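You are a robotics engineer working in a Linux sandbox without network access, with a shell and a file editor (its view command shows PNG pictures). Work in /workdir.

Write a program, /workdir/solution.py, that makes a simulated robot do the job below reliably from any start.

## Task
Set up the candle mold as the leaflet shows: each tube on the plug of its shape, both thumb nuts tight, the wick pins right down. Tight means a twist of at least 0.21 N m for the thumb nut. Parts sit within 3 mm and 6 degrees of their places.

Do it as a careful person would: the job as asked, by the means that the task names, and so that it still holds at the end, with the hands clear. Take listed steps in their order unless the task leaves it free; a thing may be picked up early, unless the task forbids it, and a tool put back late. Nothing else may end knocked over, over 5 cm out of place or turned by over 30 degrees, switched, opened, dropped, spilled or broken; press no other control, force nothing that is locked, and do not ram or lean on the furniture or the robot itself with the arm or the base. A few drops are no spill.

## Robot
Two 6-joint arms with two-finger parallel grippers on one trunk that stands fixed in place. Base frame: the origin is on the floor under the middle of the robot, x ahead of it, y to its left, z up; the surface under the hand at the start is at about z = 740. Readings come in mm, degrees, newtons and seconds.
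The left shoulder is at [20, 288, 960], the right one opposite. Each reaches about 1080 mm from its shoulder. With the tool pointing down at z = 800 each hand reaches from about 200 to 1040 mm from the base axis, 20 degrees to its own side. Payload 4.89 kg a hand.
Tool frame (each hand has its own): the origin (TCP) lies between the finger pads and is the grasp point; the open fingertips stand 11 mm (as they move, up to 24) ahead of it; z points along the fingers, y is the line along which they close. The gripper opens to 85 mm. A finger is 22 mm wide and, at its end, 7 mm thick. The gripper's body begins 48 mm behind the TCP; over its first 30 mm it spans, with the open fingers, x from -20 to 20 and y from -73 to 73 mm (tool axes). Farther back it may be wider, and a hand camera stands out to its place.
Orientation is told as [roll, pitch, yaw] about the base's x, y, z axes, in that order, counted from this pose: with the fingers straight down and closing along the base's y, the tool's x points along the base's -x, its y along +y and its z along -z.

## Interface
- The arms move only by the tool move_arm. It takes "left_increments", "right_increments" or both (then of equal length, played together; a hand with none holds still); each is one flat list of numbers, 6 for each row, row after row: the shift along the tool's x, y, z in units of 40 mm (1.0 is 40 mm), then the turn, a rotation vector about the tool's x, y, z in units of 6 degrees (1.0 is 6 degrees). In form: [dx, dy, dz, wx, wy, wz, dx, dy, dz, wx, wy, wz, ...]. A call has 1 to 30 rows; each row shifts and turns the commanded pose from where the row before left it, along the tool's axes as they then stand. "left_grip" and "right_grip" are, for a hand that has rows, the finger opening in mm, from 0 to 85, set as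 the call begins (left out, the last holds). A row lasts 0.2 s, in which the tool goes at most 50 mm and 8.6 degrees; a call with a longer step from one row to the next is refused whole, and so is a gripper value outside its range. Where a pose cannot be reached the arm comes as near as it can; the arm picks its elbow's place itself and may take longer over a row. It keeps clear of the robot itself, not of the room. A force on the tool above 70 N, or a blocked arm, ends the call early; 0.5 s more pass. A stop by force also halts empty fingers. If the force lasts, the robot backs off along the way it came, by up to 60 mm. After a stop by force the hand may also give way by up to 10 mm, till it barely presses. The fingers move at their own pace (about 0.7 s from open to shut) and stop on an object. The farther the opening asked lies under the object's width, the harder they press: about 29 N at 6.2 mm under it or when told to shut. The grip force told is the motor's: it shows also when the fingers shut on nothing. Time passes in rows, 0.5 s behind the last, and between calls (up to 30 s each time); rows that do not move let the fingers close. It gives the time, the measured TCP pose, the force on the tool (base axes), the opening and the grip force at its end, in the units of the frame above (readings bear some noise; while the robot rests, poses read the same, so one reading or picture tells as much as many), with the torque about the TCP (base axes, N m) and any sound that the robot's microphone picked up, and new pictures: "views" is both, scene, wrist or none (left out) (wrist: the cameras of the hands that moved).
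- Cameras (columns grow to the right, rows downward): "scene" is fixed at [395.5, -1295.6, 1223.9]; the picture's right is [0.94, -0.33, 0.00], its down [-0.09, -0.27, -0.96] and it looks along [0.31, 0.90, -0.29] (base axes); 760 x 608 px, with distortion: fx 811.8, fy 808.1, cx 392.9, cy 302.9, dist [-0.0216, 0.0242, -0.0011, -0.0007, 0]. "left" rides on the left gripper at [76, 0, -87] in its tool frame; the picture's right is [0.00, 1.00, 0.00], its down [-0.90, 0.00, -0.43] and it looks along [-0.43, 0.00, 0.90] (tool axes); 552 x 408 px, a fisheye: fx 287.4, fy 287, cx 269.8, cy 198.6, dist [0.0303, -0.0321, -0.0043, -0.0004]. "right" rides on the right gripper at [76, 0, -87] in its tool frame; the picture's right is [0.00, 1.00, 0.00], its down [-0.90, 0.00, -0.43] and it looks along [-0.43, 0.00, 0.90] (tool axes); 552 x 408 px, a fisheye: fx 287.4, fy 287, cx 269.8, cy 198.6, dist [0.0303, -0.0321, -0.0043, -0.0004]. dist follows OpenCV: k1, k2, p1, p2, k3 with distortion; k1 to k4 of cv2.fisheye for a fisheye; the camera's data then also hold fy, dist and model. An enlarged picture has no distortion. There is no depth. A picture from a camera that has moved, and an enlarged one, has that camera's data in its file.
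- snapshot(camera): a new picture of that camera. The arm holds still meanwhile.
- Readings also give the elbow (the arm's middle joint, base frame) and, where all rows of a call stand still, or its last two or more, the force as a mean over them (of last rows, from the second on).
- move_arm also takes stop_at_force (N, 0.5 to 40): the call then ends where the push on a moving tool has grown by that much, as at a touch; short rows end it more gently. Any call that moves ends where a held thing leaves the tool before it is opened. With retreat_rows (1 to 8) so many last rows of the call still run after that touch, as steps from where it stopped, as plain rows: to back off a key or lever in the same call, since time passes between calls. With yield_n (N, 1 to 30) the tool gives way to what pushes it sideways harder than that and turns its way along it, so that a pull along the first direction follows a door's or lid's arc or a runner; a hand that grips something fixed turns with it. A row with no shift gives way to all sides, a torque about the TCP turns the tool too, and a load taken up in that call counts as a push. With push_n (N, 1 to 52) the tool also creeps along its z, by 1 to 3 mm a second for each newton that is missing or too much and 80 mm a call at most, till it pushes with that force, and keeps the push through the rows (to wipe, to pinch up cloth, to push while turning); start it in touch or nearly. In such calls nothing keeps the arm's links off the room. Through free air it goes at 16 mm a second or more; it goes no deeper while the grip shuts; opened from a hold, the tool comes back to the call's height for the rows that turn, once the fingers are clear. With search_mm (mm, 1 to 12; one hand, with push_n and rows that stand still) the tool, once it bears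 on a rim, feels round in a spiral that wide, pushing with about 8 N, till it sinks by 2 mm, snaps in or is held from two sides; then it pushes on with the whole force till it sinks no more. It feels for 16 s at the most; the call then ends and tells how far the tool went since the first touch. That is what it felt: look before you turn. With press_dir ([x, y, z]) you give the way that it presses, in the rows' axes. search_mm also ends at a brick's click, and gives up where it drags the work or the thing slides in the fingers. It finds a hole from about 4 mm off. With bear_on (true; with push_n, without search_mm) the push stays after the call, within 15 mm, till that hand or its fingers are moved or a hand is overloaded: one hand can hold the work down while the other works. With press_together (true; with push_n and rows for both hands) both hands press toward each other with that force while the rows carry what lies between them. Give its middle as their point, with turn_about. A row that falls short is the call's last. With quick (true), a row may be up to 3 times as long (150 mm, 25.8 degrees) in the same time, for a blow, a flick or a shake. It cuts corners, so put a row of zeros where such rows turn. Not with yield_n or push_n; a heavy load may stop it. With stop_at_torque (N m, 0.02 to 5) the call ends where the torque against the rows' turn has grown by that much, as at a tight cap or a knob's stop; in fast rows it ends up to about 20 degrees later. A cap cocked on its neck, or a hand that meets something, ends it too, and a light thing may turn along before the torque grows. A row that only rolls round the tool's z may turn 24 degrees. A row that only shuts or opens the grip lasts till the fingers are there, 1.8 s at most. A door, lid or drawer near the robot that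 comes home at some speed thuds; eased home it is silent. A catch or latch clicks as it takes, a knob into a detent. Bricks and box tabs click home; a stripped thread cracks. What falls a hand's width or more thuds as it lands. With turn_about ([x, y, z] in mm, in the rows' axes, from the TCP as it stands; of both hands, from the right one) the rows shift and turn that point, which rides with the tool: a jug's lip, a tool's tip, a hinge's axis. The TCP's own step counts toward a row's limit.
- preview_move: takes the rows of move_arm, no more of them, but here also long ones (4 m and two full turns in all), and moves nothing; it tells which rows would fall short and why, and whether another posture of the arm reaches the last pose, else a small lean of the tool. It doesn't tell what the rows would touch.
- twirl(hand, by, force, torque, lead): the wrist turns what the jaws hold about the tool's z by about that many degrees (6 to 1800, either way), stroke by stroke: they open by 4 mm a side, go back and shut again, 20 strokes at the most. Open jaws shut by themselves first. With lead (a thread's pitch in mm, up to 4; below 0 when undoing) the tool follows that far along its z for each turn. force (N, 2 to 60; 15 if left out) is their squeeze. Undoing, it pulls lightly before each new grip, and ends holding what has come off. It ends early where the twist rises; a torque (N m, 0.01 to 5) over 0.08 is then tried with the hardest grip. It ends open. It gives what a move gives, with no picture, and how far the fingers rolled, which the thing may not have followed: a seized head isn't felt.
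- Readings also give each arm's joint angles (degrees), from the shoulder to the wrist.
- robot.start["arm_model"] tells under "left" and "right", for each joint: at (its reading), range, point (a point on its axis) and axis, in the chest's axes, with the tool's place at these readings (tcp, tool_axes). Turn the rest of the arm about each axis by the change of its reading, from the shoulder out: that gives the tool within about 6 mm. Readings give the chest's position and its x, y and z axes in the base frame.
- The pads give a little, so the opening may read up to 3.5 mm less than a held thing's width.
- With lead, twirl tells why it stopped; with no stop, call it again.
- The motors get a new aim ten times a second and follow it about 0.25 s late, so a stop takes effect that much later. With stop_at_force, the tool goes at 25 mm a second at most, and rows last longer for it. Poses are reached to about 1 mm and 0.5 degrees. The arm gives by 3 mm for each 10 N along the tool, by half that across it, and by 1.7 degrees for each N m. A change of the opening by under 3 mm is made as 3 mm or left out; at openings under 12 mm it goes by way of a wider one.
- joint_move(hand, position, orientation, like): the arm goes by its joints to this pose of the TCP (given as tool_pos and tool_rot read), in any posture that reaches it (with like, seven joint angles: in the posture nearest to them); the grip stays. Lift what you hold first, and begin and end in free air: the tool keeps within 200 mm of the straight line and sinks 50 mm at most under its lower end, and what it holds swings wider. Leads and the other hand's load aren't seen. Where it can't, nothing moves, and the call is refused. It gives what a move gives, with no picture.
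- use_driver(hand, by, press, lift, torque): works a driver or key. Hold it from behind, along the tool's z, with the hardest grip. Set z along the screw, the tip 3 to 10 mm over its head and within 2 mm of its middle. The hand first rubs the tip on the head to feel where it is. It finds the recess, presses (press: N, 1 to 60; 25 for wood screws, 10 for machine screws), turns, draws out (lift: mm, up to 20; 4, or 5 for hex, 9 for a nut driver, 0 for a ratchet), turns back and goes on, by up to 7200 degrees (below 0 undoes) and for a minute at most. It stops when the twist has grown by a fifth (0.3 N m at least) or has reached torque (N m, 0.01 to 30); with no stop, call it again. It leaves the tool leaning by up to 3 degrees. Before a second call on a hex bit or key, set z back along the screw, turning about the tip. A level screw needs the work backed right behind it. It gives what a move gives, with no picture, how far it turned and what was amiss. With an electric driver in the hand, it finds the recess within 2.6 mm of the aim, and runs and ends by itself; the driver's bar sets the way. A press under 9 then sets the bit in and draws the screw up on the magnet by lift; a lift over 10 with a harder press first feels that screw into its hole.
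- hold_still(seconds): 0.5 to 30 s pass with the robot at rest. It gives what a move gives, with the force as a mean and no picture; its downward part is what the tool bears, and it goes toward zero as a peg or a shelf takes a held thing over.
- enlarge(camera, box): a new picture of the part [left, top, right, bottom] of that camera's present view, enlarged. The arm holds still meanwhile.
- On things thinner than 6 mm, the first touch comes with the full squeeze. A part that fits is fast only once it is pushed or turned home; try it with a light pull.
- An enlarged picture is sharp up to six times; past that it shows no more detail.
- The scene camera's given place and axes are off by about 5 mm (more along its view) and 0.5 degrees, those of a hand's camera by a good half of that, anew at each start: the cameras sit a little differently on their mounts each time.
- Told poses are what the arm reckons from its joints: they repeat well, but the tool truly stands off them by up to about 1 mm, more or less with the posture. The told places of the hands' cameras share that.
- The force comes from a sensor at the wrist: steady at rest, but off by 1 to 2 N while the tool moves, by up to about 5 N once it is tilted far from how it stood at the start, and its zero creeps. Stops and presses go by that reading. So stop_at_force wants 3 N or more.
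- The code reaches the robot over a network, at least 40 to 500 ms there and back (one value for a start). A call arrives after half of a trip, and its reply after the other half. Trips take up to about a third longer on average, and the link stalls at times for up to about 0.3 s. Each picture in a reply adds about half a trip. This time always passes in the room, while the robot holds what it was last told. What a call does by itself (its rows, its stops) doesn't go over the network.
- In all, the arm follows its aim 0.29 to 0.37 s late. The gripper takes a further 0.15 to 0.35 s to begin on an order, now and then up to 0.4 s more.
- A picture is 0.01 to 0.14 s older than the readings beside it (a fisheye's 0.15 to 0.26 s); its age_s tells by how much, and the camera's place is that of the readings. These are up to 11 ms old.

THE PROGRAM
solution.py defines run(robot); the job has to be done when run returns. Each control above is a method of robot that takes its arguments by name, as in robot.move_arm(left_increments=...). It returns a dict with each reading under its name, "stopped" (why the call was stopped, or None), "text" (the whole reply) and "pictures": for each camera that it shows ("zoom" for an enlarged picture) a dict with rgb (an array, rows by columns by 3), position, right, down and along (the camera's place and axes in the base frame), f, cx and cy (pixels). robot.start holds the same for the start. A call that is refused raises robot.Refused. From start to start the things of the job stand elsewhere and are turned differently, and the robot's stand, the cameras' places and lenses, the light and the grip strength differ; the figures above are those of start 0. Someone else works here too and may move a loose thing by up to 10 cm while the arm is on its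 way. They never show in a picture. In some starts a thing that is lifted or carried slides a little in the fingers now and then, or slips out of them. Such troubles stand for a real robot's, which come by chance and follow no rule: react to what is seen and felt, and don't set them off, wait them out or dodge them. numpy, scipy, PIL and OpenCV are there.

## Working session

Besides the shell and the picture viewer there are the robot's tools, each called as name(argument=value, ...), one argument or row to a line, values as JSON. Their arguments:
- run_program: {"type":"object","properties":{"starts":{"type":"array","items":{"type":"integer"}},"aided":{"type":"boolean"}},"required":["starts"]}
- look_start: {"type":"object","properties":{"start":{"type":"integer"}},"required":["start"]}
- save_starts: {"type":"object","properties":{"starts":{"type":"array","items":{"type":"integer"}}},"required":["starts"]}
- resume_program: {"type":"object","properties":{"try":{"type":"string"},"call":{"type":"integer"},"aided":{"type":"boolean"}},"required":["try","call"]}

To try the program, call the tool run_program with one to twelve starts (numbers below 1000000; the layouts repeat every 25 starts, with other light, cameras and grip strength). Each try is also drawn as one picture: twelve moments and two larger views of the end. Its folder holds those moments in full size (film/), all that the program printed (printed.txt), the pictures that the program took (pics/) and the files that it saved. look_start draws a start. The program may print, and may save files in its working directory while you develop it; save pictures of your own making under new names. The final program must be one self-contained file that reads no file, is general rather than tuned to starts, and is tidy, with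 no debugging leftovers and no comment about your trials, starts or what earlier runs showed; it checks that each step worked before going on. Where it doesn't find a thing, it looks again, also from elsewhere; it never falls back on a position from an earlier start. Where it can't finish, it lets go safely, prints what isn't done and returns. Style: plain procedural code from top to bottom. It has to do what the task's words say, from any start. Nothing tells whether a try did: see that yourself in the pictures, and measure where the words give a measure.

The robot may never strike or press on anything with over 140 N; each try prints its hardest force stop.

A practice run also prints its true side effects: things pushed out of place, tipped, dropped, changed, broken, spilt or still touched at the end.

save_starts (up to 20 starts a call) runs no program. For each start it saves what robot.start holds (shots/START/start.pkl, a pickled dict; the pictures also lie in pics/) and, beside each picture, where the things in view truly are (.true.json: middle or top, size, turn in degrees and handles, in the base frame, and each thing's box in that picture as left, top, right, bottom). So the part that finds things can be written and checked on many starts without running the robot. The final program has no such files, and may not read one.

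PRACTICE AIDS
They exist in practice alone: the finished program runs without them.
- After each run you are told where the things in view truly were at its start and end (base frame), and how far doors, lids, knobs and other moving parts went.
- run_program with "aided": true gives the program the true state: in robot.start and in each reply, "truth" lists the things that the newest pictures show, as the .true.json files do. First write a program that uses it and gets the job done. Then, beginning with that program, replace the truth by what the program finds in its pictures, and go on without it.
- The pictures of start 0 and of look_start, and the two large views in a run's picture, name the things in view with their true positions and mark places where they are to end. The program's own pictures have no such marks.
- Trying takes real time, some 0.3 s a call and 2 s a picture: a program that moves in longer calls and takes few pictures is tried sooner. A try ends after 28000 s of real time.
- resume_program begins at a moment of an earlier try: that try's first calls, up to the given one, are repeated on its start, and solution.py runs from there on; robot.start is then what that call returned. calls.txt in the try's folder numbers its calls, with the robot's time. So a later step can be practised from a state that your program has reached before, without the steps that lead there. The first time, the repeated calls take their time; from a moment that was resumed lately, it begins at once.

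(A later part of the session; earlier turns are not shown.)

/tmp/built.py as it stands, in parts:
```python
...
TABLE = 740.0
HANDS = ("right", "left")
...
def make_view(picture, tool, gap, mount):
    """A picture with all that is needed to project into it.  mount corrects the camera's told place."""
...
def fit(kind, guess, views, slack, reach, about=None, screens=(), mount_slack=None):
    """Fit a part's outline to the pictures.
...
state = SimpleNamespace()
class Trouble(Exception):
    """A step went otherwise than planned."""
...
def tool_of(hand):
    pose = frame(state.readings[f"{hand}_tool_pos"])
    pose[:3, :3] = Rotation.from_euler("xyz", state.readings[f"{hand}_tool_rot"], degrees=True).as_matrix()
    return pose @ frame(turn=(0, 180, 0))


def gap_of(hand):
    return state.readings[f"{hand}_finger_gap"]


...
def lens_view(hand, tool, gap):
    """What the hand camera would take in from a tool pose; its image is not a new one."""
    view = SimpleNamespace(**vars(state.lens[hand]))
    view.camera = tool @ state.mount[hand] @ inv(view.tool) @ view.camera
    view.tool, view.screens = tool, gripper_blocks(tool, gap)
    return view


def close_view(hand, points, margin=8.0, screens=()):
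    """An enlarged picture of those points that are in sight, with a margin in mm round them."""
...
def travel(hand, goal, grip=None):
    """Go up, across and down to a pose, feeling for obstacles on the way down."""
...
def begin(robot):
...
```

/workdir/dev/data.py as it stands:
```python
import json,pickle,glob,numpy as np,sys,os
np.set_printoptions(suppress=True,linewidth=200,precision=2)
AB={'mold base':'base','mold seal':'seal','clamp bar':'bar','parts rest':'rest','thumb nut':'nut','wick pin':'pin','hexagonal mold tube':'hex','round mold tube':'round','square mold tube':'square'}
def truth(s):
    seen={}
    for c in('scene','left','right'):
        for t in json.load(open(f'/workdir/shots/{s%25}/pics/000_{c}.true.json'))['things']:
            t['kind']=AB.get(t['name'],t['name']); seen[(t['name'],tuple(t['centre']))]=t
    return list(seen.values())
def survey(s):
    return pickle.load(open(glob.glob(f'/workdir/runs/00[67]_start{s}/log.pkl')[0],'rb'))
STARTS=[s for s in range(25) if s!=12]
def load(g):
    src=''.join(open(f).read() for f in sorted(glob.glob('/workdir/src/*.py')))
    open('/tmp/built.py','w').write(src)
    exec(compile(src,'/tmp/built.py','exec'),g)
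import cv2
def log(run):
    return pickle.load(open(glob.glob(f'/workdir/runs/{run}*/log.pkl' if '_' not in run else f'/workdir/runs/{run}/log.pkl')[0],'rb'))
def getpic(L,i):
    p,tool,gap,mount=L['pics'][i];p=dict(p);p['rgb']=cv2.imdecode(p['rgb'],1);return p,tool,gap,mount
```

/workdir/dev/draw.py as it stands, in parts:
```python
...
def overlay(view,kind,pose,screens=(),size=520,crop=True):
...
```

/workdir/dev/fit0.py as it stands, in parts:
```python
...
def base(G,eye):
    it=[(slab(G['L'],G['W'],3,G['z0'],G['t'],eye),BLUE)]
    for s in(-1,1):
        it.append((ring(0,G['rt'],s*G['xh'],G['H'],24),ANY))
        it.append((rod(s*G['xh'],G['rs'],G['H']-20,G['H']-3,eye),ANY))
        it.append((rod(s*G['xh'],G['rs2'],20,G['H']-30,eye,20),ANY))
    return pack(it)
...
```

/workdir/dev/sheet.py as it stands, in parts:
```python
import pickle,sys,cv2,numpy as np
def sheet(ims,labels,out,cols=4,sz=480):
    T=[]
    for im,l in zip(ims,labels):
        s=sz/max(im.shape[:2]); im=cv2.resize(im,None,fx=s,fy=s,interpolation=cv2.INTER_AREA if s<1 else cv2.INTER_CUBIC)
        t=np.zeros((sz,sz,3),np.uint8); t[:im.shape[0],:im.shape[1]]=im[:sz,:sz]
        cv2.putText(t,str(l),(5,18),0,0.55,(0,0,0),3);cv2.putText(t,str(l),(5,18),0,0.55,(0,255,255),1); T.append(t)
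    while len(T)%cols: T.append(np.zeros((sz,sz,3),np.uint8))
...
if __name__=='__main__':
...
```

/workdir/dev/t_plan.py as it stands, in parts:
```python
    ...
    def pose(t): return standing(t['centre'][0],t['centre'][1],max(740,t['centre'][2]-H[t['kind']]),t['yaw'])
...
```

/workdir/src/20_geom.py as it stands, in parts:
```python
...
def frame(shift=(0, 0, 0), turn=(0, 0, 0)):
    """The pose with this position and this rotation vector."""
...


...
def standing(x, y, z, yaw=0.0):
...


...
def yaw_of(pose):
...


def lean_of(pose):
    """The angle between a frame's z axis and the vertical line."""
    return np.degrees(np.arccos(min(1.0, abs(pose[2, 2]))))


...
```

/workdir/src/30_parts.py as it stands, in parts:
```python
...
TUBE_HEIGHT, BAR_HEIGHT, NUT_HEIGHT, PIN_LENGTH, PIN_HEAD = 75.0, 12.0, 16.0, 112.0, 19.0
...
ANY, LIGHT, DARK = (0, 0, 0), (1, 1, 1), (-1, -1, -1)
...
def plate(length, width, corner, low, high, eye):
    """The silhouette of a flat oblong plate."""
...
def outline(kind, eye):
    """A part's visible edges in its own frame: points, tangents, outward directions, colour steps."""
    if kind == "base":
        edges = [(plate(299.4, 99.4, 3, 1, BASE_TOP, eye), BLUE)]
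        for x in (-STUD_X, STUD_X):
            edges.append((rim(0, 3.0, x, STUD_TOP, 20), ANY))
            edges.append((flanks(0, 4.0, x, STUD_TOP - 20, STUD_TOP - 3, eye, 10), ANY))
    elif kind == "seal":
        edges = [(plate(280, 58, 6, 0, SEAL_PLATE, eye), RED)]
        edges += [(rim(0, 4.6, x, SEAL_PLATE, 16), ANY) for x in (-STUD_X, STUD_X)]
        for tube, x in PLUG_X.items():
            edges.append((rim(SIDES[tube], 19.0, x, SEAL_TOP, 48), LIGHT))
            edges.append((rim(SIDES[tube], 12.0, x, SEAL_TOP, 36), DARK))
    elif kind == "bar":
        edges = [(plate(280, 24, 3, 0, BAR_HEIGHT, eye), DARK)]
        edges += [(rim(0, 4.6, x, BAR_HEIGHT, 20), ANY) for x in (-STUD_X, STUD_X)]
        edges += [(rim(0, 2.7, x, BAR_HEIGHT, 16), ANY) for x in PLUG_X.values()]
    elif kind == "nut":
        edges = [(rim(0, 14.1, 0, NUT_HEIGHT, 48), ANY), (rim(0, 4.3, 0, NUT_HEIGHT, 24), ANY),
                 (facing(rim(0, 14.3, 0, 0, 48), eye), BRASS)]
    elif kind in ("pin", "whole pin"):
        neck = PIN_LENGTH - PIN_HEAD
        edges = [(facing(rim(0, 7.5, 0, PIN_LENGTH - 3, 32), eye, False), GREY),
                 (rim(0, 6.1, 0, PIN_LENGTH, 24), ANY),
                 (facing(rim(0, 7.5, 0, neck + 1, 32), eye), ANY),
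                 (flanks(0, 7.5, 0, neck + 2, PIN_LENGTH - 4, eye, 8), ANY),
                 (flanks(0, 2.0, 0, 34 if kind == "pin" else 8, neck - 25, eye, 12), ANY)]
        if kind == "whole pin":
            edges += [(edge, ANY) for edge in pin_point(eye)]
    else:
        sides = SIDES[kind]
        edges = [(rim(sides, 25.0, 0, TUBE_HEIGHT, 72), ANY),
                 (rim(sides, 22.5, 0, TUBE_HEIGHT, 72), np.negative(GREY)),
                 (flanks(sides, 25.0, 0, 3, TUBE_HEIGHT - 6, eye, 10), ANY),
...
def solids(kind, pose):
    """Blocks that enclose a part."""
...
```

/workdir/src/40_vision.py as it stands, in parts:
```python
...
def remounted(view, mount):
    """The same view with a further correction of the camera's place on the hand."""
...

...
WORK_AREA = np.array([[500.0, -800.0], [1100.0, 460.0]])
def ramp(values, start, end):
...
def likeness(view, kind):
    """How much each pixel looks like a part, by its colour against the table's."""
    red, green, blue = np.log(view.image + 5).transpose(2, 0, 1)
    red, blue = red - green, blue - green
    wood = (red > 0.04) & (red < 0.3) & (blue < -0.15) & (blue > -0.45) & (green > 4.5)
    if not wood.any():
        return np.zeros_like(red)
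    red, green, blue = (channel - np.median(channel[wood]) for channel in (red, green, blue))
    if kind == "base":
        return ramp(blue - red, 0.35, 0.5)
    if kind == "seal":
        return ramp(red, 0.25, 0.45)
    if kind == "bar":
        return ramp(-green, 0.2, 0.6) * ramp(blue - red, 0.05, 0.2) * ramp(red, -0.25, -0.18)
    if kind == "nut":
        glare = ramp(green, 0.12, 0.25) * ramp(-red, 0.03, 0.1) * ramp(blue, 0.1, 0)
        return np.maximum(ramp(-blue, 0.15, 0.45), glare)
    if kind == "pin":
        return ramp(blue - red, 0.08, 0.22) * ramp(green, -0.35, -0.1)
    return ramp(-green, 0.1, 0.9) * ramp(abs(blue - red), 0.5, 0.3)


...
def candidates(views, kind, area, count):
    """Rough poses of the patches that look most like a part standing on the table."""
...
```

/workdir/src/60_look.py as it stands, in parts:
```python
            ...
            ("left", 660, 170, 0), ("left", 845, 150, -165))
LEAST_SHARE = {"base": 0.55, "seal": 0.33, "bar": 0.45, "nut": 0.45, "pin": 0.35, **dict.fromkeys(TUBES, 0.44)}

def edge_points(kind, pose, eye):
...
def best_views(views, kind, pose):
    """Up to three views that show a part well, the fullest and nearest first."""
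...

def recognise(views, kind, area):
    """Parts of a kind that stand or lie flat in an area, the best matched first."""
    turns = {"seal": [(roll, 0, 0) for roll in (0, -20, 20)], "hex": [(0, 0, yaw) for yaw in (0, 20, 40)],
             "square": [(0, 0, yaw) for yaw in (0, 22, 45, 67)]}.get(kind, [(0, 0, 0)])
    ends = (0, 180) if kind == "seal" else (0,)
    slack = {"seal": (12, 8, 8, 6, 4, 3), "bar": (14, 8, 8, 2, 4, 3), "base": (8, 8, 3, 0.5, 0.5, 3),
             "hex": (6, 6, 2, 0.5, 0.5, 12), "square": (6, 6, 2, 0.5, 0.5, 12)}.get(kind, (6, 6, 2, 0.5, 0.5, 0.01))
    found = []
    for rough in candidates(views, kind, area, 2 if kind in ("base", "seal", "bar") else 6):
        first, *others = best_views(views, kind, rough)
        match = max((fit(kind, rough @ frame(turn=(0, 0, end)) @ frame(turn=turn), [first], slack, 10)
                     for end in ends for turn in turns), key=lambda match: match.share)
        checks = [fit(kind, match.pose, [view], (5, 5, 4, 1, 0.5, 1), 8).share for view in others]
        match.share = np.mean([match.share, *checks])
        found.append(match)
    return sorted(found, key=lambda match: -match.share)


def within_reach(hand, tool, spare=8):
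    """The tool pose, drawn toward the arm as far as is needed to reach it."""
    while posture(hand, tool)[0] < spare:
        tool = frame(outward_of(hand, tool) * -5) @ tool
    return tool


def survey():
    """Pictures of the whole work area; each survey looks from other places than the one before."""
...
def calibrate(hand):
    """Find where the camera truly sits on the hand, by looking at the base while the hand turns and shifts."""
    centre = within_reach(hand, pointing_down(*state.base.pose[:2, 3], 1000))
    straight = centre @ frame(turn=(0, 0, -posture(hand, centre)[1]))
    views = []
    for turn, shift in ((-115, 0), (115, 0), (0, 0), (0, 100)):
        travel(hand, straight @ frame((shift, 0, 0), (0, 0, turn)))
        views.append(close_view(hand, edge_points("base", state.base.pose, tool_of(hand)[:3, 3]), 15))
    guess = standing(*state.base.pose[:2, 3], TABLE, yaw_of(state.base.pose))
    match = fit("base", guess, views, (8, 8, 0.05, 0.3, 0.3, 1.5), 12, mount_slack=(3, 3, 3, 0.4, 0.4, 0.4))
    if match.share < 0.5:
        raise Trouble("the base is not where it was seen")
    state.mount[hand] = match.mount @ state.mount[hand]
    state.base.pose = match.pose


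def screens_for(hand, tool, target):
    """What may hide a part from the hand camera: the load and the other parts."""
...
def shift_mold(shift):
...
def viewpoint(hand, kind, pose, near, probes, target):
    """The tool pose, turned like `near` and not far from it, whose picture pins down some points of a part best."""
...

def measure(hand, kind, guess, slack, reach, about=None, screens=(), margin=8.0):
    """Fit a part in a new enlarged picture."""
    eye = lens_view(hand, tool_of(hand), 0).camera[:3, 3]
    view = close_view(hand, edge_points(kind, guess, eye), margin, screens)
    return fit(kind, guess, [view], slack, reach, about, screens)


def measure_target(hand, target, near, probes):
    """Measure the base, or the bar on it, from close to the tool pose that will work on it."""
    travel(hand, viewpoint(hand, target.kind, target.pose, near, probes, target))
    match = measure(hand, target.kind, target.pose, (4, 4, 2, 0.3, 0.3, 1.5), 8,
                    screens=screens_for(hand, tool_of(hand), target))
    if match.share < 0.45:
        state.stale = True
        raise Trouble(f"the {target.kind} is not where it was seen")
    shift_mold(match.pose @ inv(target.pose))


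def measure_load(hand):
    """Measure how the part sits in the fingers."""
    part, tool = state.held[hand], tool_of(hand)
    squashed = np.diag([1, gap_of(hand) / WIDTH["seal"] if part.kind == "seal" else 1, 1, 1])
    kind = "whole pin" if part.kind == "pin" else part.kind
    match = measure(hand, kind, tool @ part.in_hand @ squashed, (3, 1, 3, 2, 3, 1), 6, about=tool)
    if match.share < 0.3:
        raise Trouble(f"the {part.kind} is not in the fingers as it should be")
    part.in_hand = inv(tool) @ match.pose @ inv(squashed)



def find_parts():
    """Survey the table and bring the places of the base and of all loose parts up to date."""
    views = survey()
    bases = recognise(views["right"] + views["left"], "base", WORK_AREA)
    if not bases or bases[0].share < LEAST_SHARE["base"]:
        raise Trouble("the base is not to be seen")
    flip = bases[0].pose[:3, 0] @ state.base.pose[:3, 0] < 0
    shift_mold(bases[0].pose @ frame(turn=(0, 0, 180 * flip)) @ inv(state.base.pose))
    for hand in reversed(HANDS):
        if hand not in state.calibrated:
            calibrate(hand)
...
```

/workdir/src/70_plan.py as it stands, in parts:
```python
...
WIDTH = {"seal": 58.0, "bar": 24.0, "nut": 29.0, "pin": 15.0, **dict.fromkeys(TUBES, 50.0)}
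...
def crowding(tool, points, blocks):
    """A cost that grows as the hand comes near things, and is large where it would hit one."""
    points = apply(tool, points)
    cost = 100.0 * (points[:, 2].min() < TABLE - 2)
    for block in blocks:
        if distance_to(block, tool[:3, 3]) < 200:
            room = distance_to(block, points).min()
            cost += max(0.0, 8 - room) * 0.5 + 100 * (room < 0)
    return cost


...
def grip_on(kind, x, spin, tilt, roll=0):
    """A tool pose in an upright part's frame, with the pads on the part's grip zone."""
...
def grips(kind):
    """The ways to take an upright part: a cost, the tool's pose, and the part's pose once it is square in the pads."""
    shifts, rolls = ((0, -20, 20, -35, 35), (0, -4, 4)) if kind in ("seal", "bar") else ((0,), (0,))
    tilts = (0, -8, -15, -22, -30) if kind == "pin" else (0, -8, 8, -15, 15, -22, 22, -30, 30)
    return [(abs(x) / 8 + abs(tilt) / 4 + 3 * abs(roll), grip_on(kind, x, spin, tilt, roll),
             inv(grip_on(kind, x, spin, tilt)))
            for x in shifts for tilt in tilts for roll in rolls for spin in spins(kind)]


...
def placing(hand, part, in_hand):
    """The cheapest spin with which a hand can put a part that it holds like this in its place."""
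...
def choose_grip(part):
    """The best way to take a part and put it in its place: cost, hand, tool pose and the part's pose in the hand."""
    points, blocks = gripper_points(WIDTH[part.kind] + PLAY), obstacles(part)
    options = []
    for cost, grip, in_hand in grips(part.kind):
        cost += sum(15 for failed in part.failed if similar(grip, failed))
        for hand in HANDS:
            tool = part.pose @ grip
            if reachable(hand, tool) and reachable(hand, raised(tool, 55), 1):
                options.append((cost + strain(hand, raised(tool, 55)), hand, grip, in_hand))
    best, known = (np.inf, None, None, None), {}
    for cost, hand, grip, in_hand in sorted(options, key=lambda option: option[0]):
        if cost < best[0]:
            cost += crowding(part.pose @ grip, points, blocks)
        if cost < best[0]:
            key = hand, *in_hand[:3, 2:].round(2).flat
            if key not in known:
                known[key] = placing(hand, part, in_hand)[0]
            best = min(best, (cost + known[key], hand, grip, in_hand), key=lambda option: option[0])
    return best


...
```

```bash
cd /workdir && cat > dev/t_bias.py <<'EOF'
import sys;sys.path.insert(0,'/workdir/dev')
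from data import *
import collections
G={};load(G);globals().update({k:v for k,v in G.items() if not k.startswith('__')})
H={'base':65.5,'seal':8,'bar':6,'nut':8,'pin':56,'round':37.5,'hex':37.5,'square':37.5}
res=collections.defaultdict(list)
for run in sys.argv[1:]:
    L=log(run);s=int(run.split('start')[1]);T=truth(s);mounts=[]
    for F in L['fits']:
        if F['mount_slack'] is not None and len(mounts)<2:
            vs=[make_view(*getpic(L,i)) for i in F['views']]
            m=fit('base',F['guess'],vs,F['slack'],F['reach'],mount_slack=F['mount_slack'])
            mounts.append((F['mount'],m.mount));res['base'].append((m.share,0))
    for F in L['fits']:
        if F['mount_slack'] is None and F['about'] is None and len(F['views'])==1:
            p,tool,gap,mount=getpic(L,F['views'][0])
            if p.get('model')=='fisheye' or F['kind'] not in H or F['kind']=='base': continue
            new=[b for a,b in mounts if np.allclose(a,mount,atol=1e-4)]
            if not new: continue
            t=[t for t in T if t['kind']==F['kind'] and norm(np.array(t['centre'][:2])-F['pose'][:2,3])<8 and abs(t['centre'][2]-H[t['kind']]-F['pose'][2,3])<5 and t['tilt']<5]
            slack=np.array(F['slack'],float);slack[2]=5
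            if not t: continue
            m=fit(F['kind'],F['guess'],[make_view(p,tool,gap,new[0])],slack,F['reach'],None,F['screens'])
            res[F['kind']].append((m.share,m.pose[2,3]-(t[0]['foot_top_z'][0] if t[0]['foot_top_z'][0]>741 else 740)))
for k,v in res.items():
    v=np.array(v);print(k,len(v),'share %.2f'%v[:,0].mean(),'dz %.2f sd %.2f'%(v[:,1].mean(),v[:,1].std()))
EOF
R="020_start0 020_start4 020_start9 020_start15"; python3 dev/t_bias.py $R; sed -i 's/plate(299.4, 99.4, 3, 1, BASE_TOP, eye)/plate(299.4, 99.4, 3, 1, BASE_TOP - 0.8, eye)/' src/30_parts.py; echo; python3 dev/t_bias.py $R
```

```text
base 8 share 0.83 dz 0.00 sd 0.00
seal 3 share 0.87 dz 0.70 sd 0.07
round 3 share 0.86 dz 0.92 sd 0.06
hex 3 share 0.89 dz 0.97 sd 0.07
square 3 share 0.85 dz 1.02 sd 0.06
bar 3 share 0.93 dz 0.60 sd 0.15
nut 6 share 0.67 dz -0.15 sd 0.24
pin 8 share 0.74 dz 2.08 sd 0.57

base 8 share 0.85 dz 0.00 sd 0.00
seal 3 share 0.87 dz 0.14 sd 0.07
round 3 share 0.86 dz 0.34 sd 0.03
hex 3 share 0.89 dz 0.40 sd 0.07
square 3 share 0.85 dz 0.45 sd 0.04
bar 3 share 0.93 dz 0.01 sd 0.17
nut 6 share 0.67 dz -0.74 sd 0.22
pin 8 share 0.75 dz 1.52 sd 0.56
```

```bash
cd /workdir && R="020_start0 020_start4 020_start9 020_start15"; sed -i 's/rim(0, 14.1, 0, NUT_HEIGHT, 48)/rim(0, 14.0, 0, NUT_HEIGHT, 48)/; s/rim(0, 14.3, 0, 0, 48)/rim(0, 14.25, 0, 0, 48)/' src/30_parts.py; sed -i 's/rim(0, 7.5, /rim(0, 7.6, /; s/flanks(0, 7.5, /flanks(0, 7.6, /' src/30_parts.py; python3 dev/t_bias.py $R; python3 dev/draw.py 020_start0 "[171,172,175,173,148,143]"
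```

```text
base 8 share 0.85 dz 0.00 sd 0.00
seal 3 share 0.87 dz 0.14 sd 0.07
round 3 share 0.86 dz 0.34 sd 0.03
hex 3 share 0.89 dz 0.40 sd 0.07
square 3 share 0.85 dz 0.45 sd 0.04
bar 3 share 0.93 dz 0.01 sd 0.17
nut 6 share 0.68 dz 0.29 sd 0.24
pin 8 share 0.77 dz -0.06 sd 0.62
```

View /workdir/v/s.jpg

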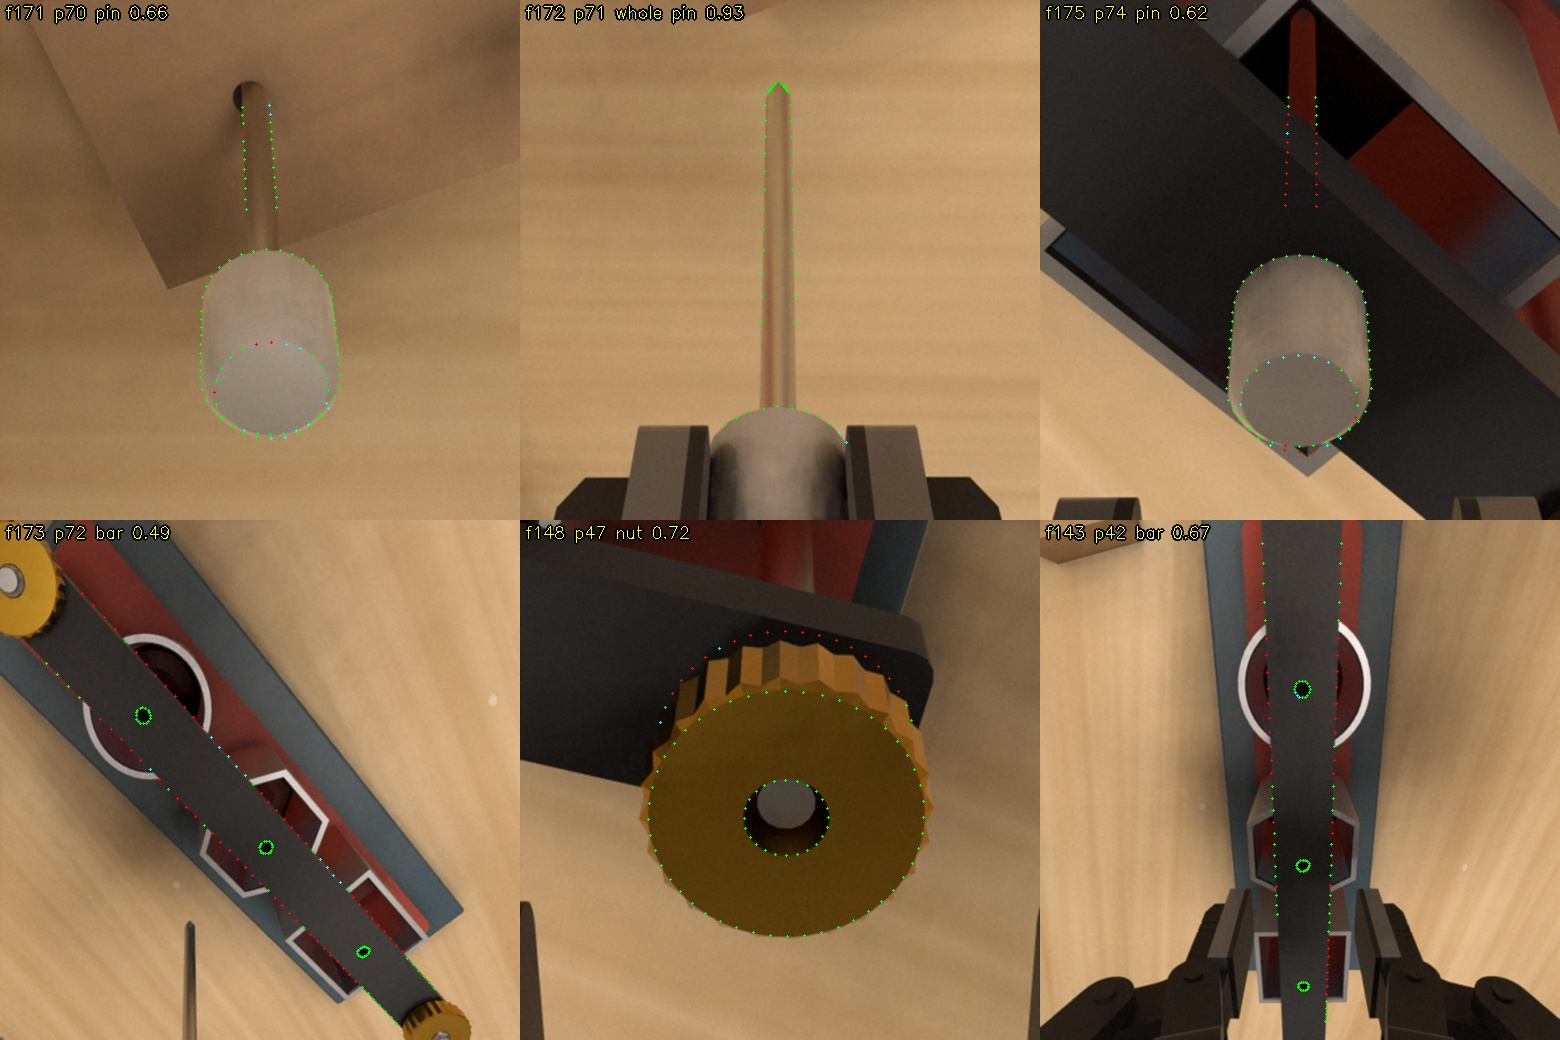

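```bash
cd /workdir && python3 dev/draw.py 020_start0 "[144,145,147,149,156,167]"; cp v/s.jpg v/s2.jpg; python3 -c "
import cv2
im=cv2.imread('start0/pics/000_scene.png')[365:415,335:435]
cv2.imwrite('v/n.png',cv2.resize(im,None,fx=8,fy=8,interpolation=cv2.INTER_CUBIC))"
```

```text
(no output)
```

View /workdir/v/s2.jpg

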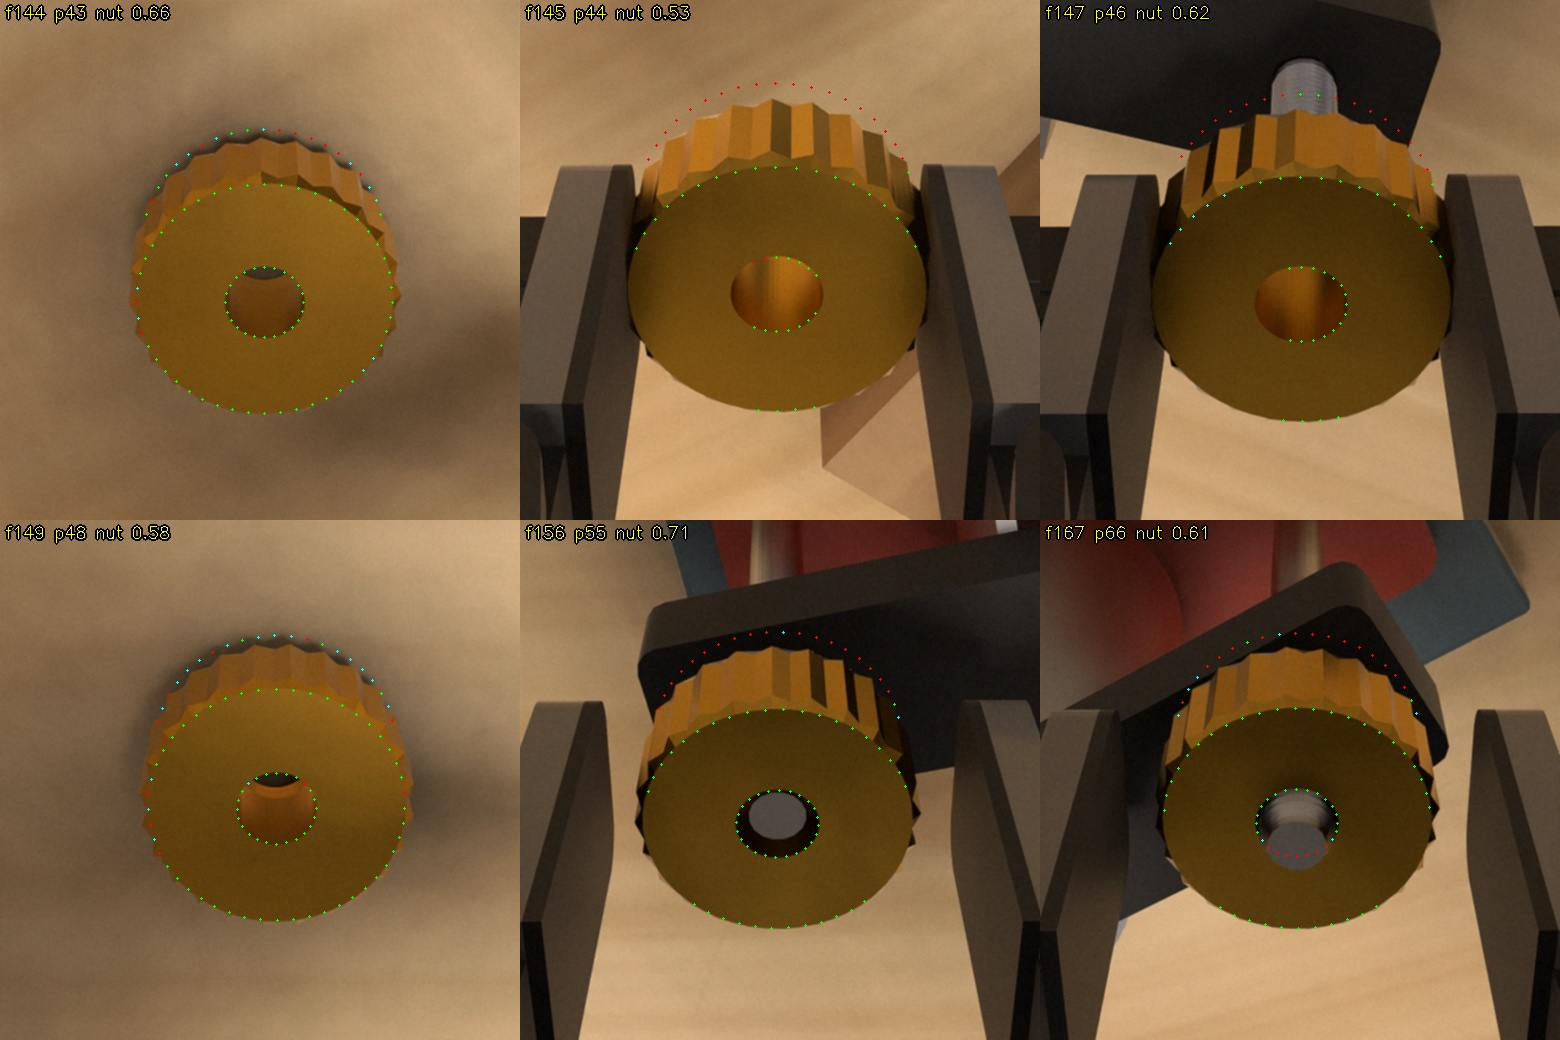

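```bash
cd /workdir && cat > dev/t_refit.py <<'EOF'
import sys;sys.path.insert(0,'/workdir/dev')
from data import *
load(globals())
kind=sys.argv[1];r=[]
for run in sys.argv[2:]:
    L=log(run)
    for F in L['fits']:
        if F['kind']==kind and len(F['views'])==1:
            pic=getpic(L,F['views'][0])
            if pic[0].get('model')=='fisheye': continue
            m=fit(kind,F['guess'],[make_view(*pic)],F['slack'],F['reach'],F['about'],F['screens']);r.append((m.share,F['share']))
r=np.array(r);print(len(r),r.mean(0),r.min(0),np.sort(r[:,0])[:8])
EOF
for z in 2.5 3.0 3.5 4.0; do sed -i -E "s/rim\(0, 14.25, 0, [0-9.]+, 48\)/rim(0, 14.25, 0, $z, 48)/" src/30_parts.py; python3 dev/t_refit.py nut 020_start0 020_start9; done
```

```text
51 [0.71 0.67] [0.57 0.52] [0.57 0.59 0.6  0.6  0.61 0.62 0.63 0.64]
51 [0.73 0.67] [0.59 0.52] [0.59 0.6  0.63 0.63 0.64 0.64 0.65 0.67]
51 [0.76 0.67] [0.48 0.52] [0.48 0.63 0.65 0.68 0.69 0.69 0.7  0.7 ]
51 [0.8  0.67] [0.62 0.52] [0.62 0.67 0.68 0.7  0.71 0.72 0.72 0.72]
```

```bash
cd /workdir && for z in 4.5 5.0 5.5; do sed -i -E "s/rim\(0, 14.25, 0, [0-9.]+, 48\)/rim(0, 14.25, 0, $z, 48)/" src/30_parts.py; python3 dev/t_refit.py nut 020_start0 020_start9; done; R="020_start0 020_start4 020_start9 020_start15"; sed -i -E "s/rim\(0, 14.25, 0, [0-9.]+, 48\)/rim(0, 14.25, 0, 4.5, 48)/" src/30_parts.py; python3 dev/t_bias.py $R | grep nut
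```

```text
51 [0.78 0.67] [0.64 0.52] [0.64 0.65 0.67 0.67 0.68 0.68 0.68 0.69]
51 [0.72 0.67] [0.61 0.52] [0.61 0.61 0.63 0.63 0.64 0.65 0.66 0.67]
51 [0.69 0.67] [0.58 0.52] [0.58 0.59 0.59 0.6  0.6  0.62 0.62 0.62]
nut 6 share 0.68 dz 0.97 sd 1.31
```

```bash
cd /workdir && R="020_start0 020_start4 020_start9 020_start15"; sed -i -E "s/rim\(0, 14.25, 0, [0-9.]+, 48\)/rim(0, 14.25, 0, 4, 48)/" src/30_parts.py; sed -i "s/^for k,v in res.items():/print(np.array(res['nut']).T)\nfor k,v in res.items():/" dev/t_bias.py; python3 dev/t_bias.py $R | grep -E "nut|\["
```

```text
[[ 0.71  0.62  0.8   0.76  0.79  0.43]
 [ 0.63  0.45  0.13 -0.05  0.08  3.09]]
nut 6 share 0.68 dz 0.72 sd 1.08
```

```bash
cd /workdir && grep -E "fit#[0-9]+ nut" runs/020_start9/printed.txt | head -9 | cut -c1-150; grep -E "fit#[0-9]+ nut" runs/020_start4/printed.txt | head -9 | cut -c1-150
```

```text
    fit#149 nut pics[48] share 0.68 n 63 [ 856.53 -249.62  739.64   -0.      0.02    0.  ] d [ 0.25 -0.1   0.32 -0.01 -0.01  0.  ]
    fit#150 nut pics[49] share 0.57 n 35 [ 856.42 -248.88  890.13   -0.21   -0.04    0.3 ] d [-0.55  0.26  0.35 -0.31 -0.04 -0.02]
    fit#152 nut pics[51] share 0.54 n 30 [575.27 -70.86 878.29   0.28  -0.4   14.46] d [ 0.14 -0.14  0.26 -0.11 -0.16 -0.02]
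    fit#153 nut pics[52] share 0.72 n 67 [575.67 -70.74 858.31  -0.06  -0.01  14.53] d [ 0.16  0.21  0.91 -0.06  0.08 -0.  ]
    fit#154 nut pics[53] share 0.63 n 59 [ 744.76 -294.38  739.76    0.03    0.01    0.  ] d [-0.36  0.7   0.24  0.   -0.   -0.  ]
    fit#155 nut pics[54] share 0.52 n 27 [ 744.31 -294.26  889.54   -0.22    0.33   -0.3 ] d [0.11 0.28 0.34 0.28 0.33 0.  ]
    fit#157 nut pics[56] share 0.57 n 28 [ 817.   -137.99  878.33    0.19    0.15   14.5 ] d [ 0.14 -0.13 -0.01  0.    0.22 -0.  ]
    fit#158 nut pics[57] share 0.73 n 68 [ 816.52 -137.71  857.85    0.03    0.05   14.53] d [-0.08  0.47  0.63 -0.13 -0.07  0.  ]
    fit#159 nut pics[58] share 0.74 n 68 [574.44 -70.79 858.08   0.18   0.11  14.53] d [-1.13  0.97  0.05  0.02 -0.02 -0.  ]
    fit#287 nut pics[81] share 0.75 n 70 [ 722.53 -147.19  739.66    0.     -0.01   -0.  ] d [ 1.65 -0.27  0.15 -0.01  0.   -0.  ]
    fit#288 nut pics[82] share 0.56 n 29 [ 723.39 -146.23  890.12    0.15   -0.15    0.31] d [ 1.16  1.27  0.52 -0.05 -0.49  0.01]
    fit#290 nut pics[84] share 0.62 n 33 [619.29 -48.4  879.16  -0.44   0.07   2.82] d [-0.36 -0.13  0.14 -0.46  0.25  0.  ]
    fit#291 nut pics[85] share 0.71 n 66 [618.81 -47.43 858.57   0.04  -0.08   2.43] d [-0.07  0.01  1.01 -0.03 -0.03  0.  ]
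    fit#292 nut pics[86] share 0.69 n 65 [ 811.15 -316.73  739.65   -0.03   -0.     -0.  ] d [ 0.21 -1.02 -0.31 -0.    0.01 -0.  ]
    fit#293 nut pics[87] share 0.59 n 34 [ 810.71 -316.98  890.      0.34    0.1    -0.18] d [-0.21 -0.32  0.33  0.25 -0.    0.01]
    fit#295 nut pics[89] share 0.55 n 32 [867.47 -38.12 878.71   0.18   0.21  17.39] d [-0.31  0.25  0.11  0.23 -0.08  0.03]
    fit#296 nut pics[90] share 0.68 n 63 [867.52 -38.25 859.18   0.14   0.05  17.36] d [ 0.19 -0.13  1.75  0.01  0.11  0.  ]
    fit#297 nut pics[91] share 0.74 n 69 [618.91 -47.15 858.21   0.14  -0.03   2.36] d [ 1.45  1.27  0.89  0.   -0.   -0.  ]
```

```bash
cd /workdir && cat > /tmp/t.py <<'EOF'
import sys;sys.path.insert(0,'/workdir/dev')
from draw import *
L=log('020_start9');F=L['fits'][154];v=make_view(*getpic(L,53));ims=[];lab=[]
for zs in (5,2,1):
    m=fit('nut',F['guess'],[v],(6,6,zs,.3,.3,.01),8);print(m.share,m.pose[:3,3]);ims.append(overlay(v,'nut',m.pose,size=400));lab.append(str(zs))
sheet(ims,lab,'/workdir/v/s.jpg',3,400)
EOF
python3 /tmp/t.py
```

```text
0.7219351365778359 [ 744.2  -294.42  740.96]
0.7126670159725316 [ 744.29 -294.41  740.77]
0.6821426671528475 [ 744.48 -294.39  740.36]
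```

View /workdir/v/s.jpg

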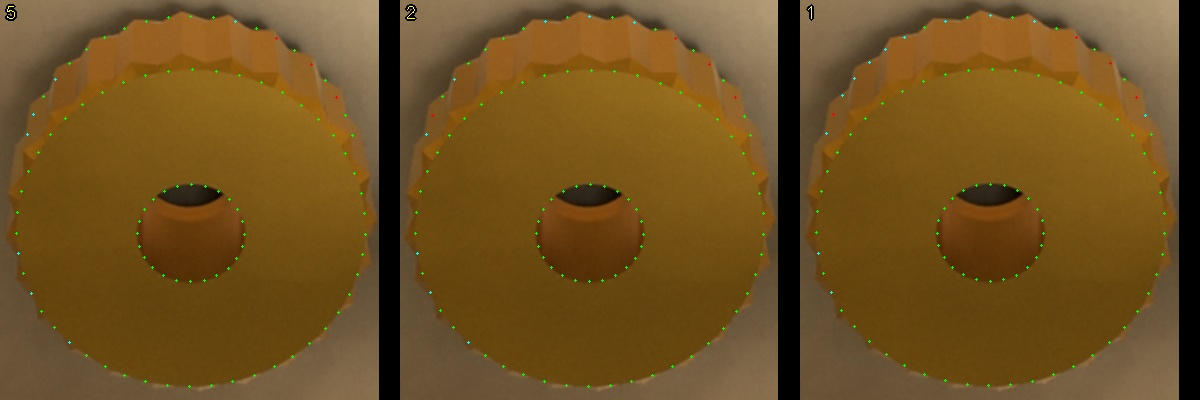

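```bash
cd /workdir && python3 - <<'EOF'
import re
def sub(f,a,b,n=1):
    s=open(f).read(); assert s.count(a)>=1,(f,a); open(f,'w').write(s.replace(a,b) if n==0 else s.replace(a,b,n))
P='src/30_parts.py'
sub(P,'''    elif kind == "bar":
        edges = [(plate(280, 24, 3, 0, BAR_HEIGHT, eye), DARK)]''','''    elif kind in ("bar", "bar over mold"):
        edges = [(plate(280, 24, 3, 0, BAR_HEIGHT, eye), DARK if kind == "bar" else ANY)]''')
L='src/60_look.py'
s=open(L).read()
s=s[:s.index('def recognise')]+'''def stack_blocks(base_pose):
    """The blocks of the parts on the mold, for any pose of the base."""
    shift = base_pose @ inv(state.base.pose)
    return [block for part in state.parts if part.where == "mold" for block in solids(part.kind, shift @ part.pose)]


def recognise(views, kind, roughs):
    """Fit a part that stands or lies flat near each of these rough poses; the best match comes first."""
    turns = {"seal": [(roll, 0, 0) for roll in (0, -20, 20)], "hex": [(0, 0, yaw) for yaw in (0, 20, 40)],
             "square": [(0, 0, yaw) for yaw in (0, 22, 45, 67)]}.get(kind, [(0, 0, 0)])
    ends = (0, 180) if kind == "seal" else (0,)
    slack = {"seal": (12, 8, 8, 6, 4, 3), "bar": (14, 8, 8, 2, 4, 3), "base": (10, 10, 3, 0.5, 0.5, 3),
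             "hex": (6, 6, 2, 0.5, 0.5, 12), "square": (6, 6, 2, 0.5, 0.5, 12)}.get(kind, (6, 6, 2, 0.5, 0.5, 0.01))
    found = []
    for rough in roughs:
        first, *others = best_views(views, kind, rough)
        screens = stack_blocks(rough) if kind == "base" else ()
        match = max((fit(kind, rough @ frame(turn=(0, 0, end)) @ frame(turn=turn), [first], slack, 10, screens=screens)
                     for end in ends for turn in turns), key=lambda match: match.share)
        checks = [fit(kind, match.pose, [view], (5, 5, 4, 1, 0.5, 1), 8, screens=screens).share for view in others]
        match.share = np.mean([match.share, *checks])
        found.append(match)
    return sorted(found, key=lambda match: -match.share)


'''+s[s.index('def within_reach'):]
s=s[:s.index('def measure(')]+'''def measure(hand, kind, guess, slack, reach, about=None, screens=(), margin=8.0):
    """Fit a part in a new enlarged picture."""
    eye = lens_view(hand, tool_of(hand), 0).camera[:3, 3]
    view = close_view(hand, edge_points(kind, guess, eye), margin, screens)
    if kind == "bar" and guess[2, 3] > TABLE + 60:
        kind = "bar over mold"
    return max((fit(kind, guess, [view], np.multiply(slack, scale), reach * scale, about, screens)
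                for scale in (1.0, 0.5)), key=lambda match: match.share)


def measure_target(hand, target, near, probes):
    """Measure the base, or the bar on it, from close to the tool pose that will work on it."""
    shift_mold(level(state.base.pose) @ inv(state.base.pose))
    travel(hand, viewpoint(hand, target.kind, target.pose, near, probes, target))
    match = measure(hand, target.kind, target.pose, (4, 4, 0.5, 0.15, 0.15, 1.5), 8,
                    screens=screens_for(hand, tool_of(hand), target))
    if match.share < 0.4:
        state.stale = True
        raise Trouble(f"the {target.kind} is not where it was seen")
    shift_mold(match.pose @ inv(target.pose))


def measure_load(hand):
    """Measure how the part sits in the fingers."""
    part, tool = state.held[hand], tool_of(hand)
    squashed = np.diag([1, gap_of(hand) / WIDTH["seal"] if part.kind == "seal" else 1, 1, 1])
    kind = "whole pin" if part.kind == "pin" else part.kind
    match = measure(hand, kind, tool @ part.in_hand @ squashed, (3, 1, 3, 3, 3, 1), 6, about=tool)
    if match.share < 0.3:
        raise Trouble(f"the {part.kind} is not in the fingers as it should be")
    part.in_hand = inv(tool) @ match.pose @ inv(squashed)


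def find_base(views):
    roughs = candidates(views, "base", WORK_AREA, 3) + [level(state.base.pose)] * bool(state.calibrated)
    matches = recognise(views, "base", roughs)
    if not matches or matches[0].share < LEAST_SHARE["base"]:
        raise Trouble("the base is not to be seen")
    pose = matches[0].pose
    flip = pose[:3, 0] @ state.base.pose[:3, 0] < 0
    shift_mold(level(pose @ frame(turn=(0, 0, 180 * flip))) @ inv(state.base.pose))


def find_parts():
    """Survey the table and bring the places of the base and of all loose parts up to date."""
    views = survey()
    find_base(views["right"] + views["left"])
    for hand in reversed(HANDS):
        if hand not in state.calibrated:
            calibrate(hand)
            state.calibrated.add(hand)
            views[hand] = [remounted(view, state.mount[hand]) for view in views[hand]]
    views = views["right"] + views["left"]
    for kind in dict.fromkeys(part.kind for part in state.parts if part.where in ("table", "lost")):
        matches = recognise(views, kind, candidates(views, kind, WORK_AREA, 2 if kind in ("seal", "bar") else 6))
        fitted = [part.pose[:2, 3] for part in state.parts if part.kind == kind and part.where == "mold"]
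        poses = [match.pose for match in matches if match.share > LEAST_SHARE[kind]
                 and all(norm(match.pose[:2, 3] - place) > 25 for place in fitted)]
        for part in state.parts:
            if part.kind == kind and part.where in ("table", "lost"):
                part.where = "table" if poses else "lost"
                part.pose = poses.pop(0) if poses else part.pose
    state.stale = False
'''
s=s.replace('''    guess = standing(*state.base.pose[:2, 3], TABLE, yaw_of(state.base.pose))
    match = fit("base", guess, views,''','''    match = fit("base", level(state.base.pose), views,''')
s=s.replace('"base": 0.55','"base": 0.5')
open(L,'w').write(s)
sub('src/20_geom.py','''def lean_of(pose):''','''def level(pose):
    """The nearest pose that stands flat on the table."""
    return standing(*pose[:2, 3], TABLE, yaw_of(pose))


def lean_of(pose):''')
sub('src/40_vision.py','''        return ramp(blue - red, 0.35, 0.5)''','''        return np.maximum(ramp(blue - red, 0.35, 0.5), 0.6 * np.maximum(ramp(red, 0.25, 0.45), ramp(-green, 0.5, 0.9)))''')
Q='src/70_plan.py'
sub(Q,'''    """The ways to take an upright part: a cost, the tool's pose, and the part's pose once it is square in the pads."""''','''    """The ways to take an upright part, each with its cost."""''')
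sub(Q,'''grip_on(kind, x, spin, tilt, roll),
             inv(grip_on(kind, x, spin, tilt)))''','''grip_on(kind, x, spin, tilt, roll))''')
sub(Q,'100 * (room < 0)','100 * (room < -1)')
s=open(Q).read()
s=s.replace("cost, hand, tool pose and the part's pose in the hand.","cost, hand and the tool's pose in the part's frame.")
s=s.replace("for cost, grip, in_hand in grips","for cost, grip in grips").replace("hand, grip, in_hand))","hand, grip))").replace("(np.inf, None, None, None), {}","(np.inf, None, None), {}")
s=s.replace("for cost, hand, grip, in_hand in sorted","for cost, hand, grip in sorted").replace("key = hand, *in_hand[:3, 2:].round(2).flat","key = hand, *inv(grip)[:3, 2:].round(2).flat").replace("known[key] = placing(hand, part, in_hand)[0]","known[key] = placing(hand, part, inv(grip))[0]").replace("hand, grip, in_hand), key","hand, grip), key")
open(Q,'w').write(s)
EOF
grep -n "in_hand" src/70_plan.py
cat > dev/t_base.py <<'EOF'
import sys;sys.path.insert(0,'/workdir/dev')
from data import *
load(globals())
for run,mk in (('020_start4',564),('020_start15',None)):
    L=log(run)
    begin(SimpleNamespace(start=pickle.load(open(f'/workdir/shots/0/start.pkl','rb'))))
    if mk: vars(state).update(pickle.loads(L['marks'][mk]))
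    idx=[i for i in range(2,len(L['pics'])) if L['pics'][i][0].get('model')=='fisheye']
    for k in range(0,len(idx)-5,6):
        views=[make_view(*getpic(L,i)) for i in idx[k:k+6]]
        R=candidates(views,'base',WORK_AREA,3)
        print(run,idx[k],[(r[:2,3].round(),round(yaw_of(r))) for r in R],[(round(m.share,2),m.pose[:2,3].round()) for m in recognise(views,'base',R)])
EOF
python3 dev/t_base.py
```

```text
89:def placing(hand, part, in_hand):
93:        seated = place_of(part, spin, SEAT[part.kind]) @ inv(in_hand)
94:        hover = place_of(part, spin, ENTRY[part.kind] + 12) @ inv(in_hand)
020_start4 2 [(array([742., -42.]), 3), (array([814., -38.]), 3), (array([670., -46.]), 3)] [(np.float64(0.92), array([741., -44.])), (np.float64(0.43), array([674., -44.])), (np.float64(0.38), array([813., -41.]))]
020_start4 20 [(array([742., -42.]), 3), (array([814., -38.]), 3), (array([670., -46.]), 3)] [(np.float64(0.87), array([743., -42.])), (np.float64(0.44), array([662., -46.])), (np.float64(0.41), array([815., -40.]))]
020_start4 122 [(array([744., -42.]), 3), (array([672., -46.]), 3), (array([816., -40.]), 3)] [(np.float64(0.86), array([744., -42.])), (np.float64(0.45), array([820., -40.])), (np.float64(0.41), array([678., -44.]))]
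020_start4 128 [(array([744., -42.]), 3), (array([672., -46.]), 3), (array([816., -38.]), 3)] [(np.float64(0.91), array([743., -42.])), (np.float64(0.43), array([812., -39.])), (np.float64(0.42), array([674., -45.]))]
020_start4 134 [(array([744., -42.]), 3), (array([672., -44.]), 3), (array([816., -38.]), 3)] [(np.float64(0.85), array([745., -44.])), (np.float64(0.44), array([666., -47.])), (np.float64(0.41), array([816., -40.]))]
020_start4 141 [(array([742., -42.]), 3), (array([670., -44.]), 3), (array([814., -38.]), 3)] [(np.float64(0.82), array([743., -39.])), (np.float64(0.42), array([665., -47.])), (np.float64(0.4), array([820., -40.]))]
020_start4 148 [(array([744., -42.]), 3), (array([672., -46.]), 3), (array([816., -40.]), 3)] [(np.float64(0.86), array([744., -43.])), (np.float64(0.44), array([820., -40.])), (np.float64(0.41), array([678., -44.]))]
020_start4 155 [(array([744., -42.]), 3), (array([672., -46.]), 3), (array([816., -38.]), 3)] [(np.float64(0.89), array([743., -42.])), (np.float64(0.42), array([812., -39.])), (np.float64(0.41), array([672., -45.]))]
020_start4 161 [(array([744., -42.]), 3), (array([672., -44.]), 3), (array([816., -38.]), 3)] [(np.float64(0.84), array([744., -43.])), (np.float64(0.44), array([665., -47.])), (np.float64(0.44), array([815., -40.]))]
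020_start15 2 [(array([802., -18.]), 174), (array([730., -10.]), 174), (array([874., -24.]), 174)] [(np.float64(0.8), array([799., -14.])), (np.float64(0.41), array([725.,  -6.])), (np.float64(0.4), array([878., -22.]))]
020_start15 20 [(array([800., -16.]), 174), (array([728.,  -8.]), 174), (array([872., -22.]), 174)] [(np.float64(0.54), array([799., -16.])), (np.float64(0.27), array([865., -23.])), (np.float64(0.25), array([731.,  -9.]))]
020_start15 26 [(array([800., -18.]), 174), (array([728., -10.]), 174), (array([872., -24.]), 174)] [(np.float64(0.55), array([801., -17.])), (np.float64(0.28), array([727., -10.])), (np.float64(0.24), array([865., -23.]))]
020_start15 32 [(array([800., -18.]), 174), (array([728., -10.]), 174), (array([872., -24.]), 174)] [(np.float64(0.54), array([801., -17.])), (np.float64(0.4), array([880., -24.])), (np.float64(0.26), array([720.,  -9.]))]
020_start15 38 [(array([800., -16.]), 174), (array([728., -10.]), 174), (array([872., -24.]), 174)] [(np.float64(0.57), array([799., -15.])), (np.float64(0.27), array([727.,  -8.])), (np.float64(0.23), array([879., -23.]))]
020_start15 44 [(array([800., -16.]), 174), (array([728.,  -8.]), 174), (array([872., -22.]), 174)] [(np.float64(0.48), array([799., -16.])), (np.float64(0.27), array([865., -23.])), (np.float64(0.25), array([731.,  -9.]))]
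020_start15 50 [(array([800., -18.]), 174), (array([728., -10.]), 174), (array([872., -24.]), 174)] [(np.float64(0.54), array([801., -16.])), (np.float64(0.3), array([740., -11.])), (np.float64(0.21), array([879., -24.]))]
020_start15 56 [(array([800., -18.]), 174), (array([728., -10.]), 174), (array([872., -24.]), 174)] [(np.float64(0.54), array([801., -16.])), (np.float64(0.41), array([872., -23.])), (np.float64(0.26), array([719.,  -8.]))]
```

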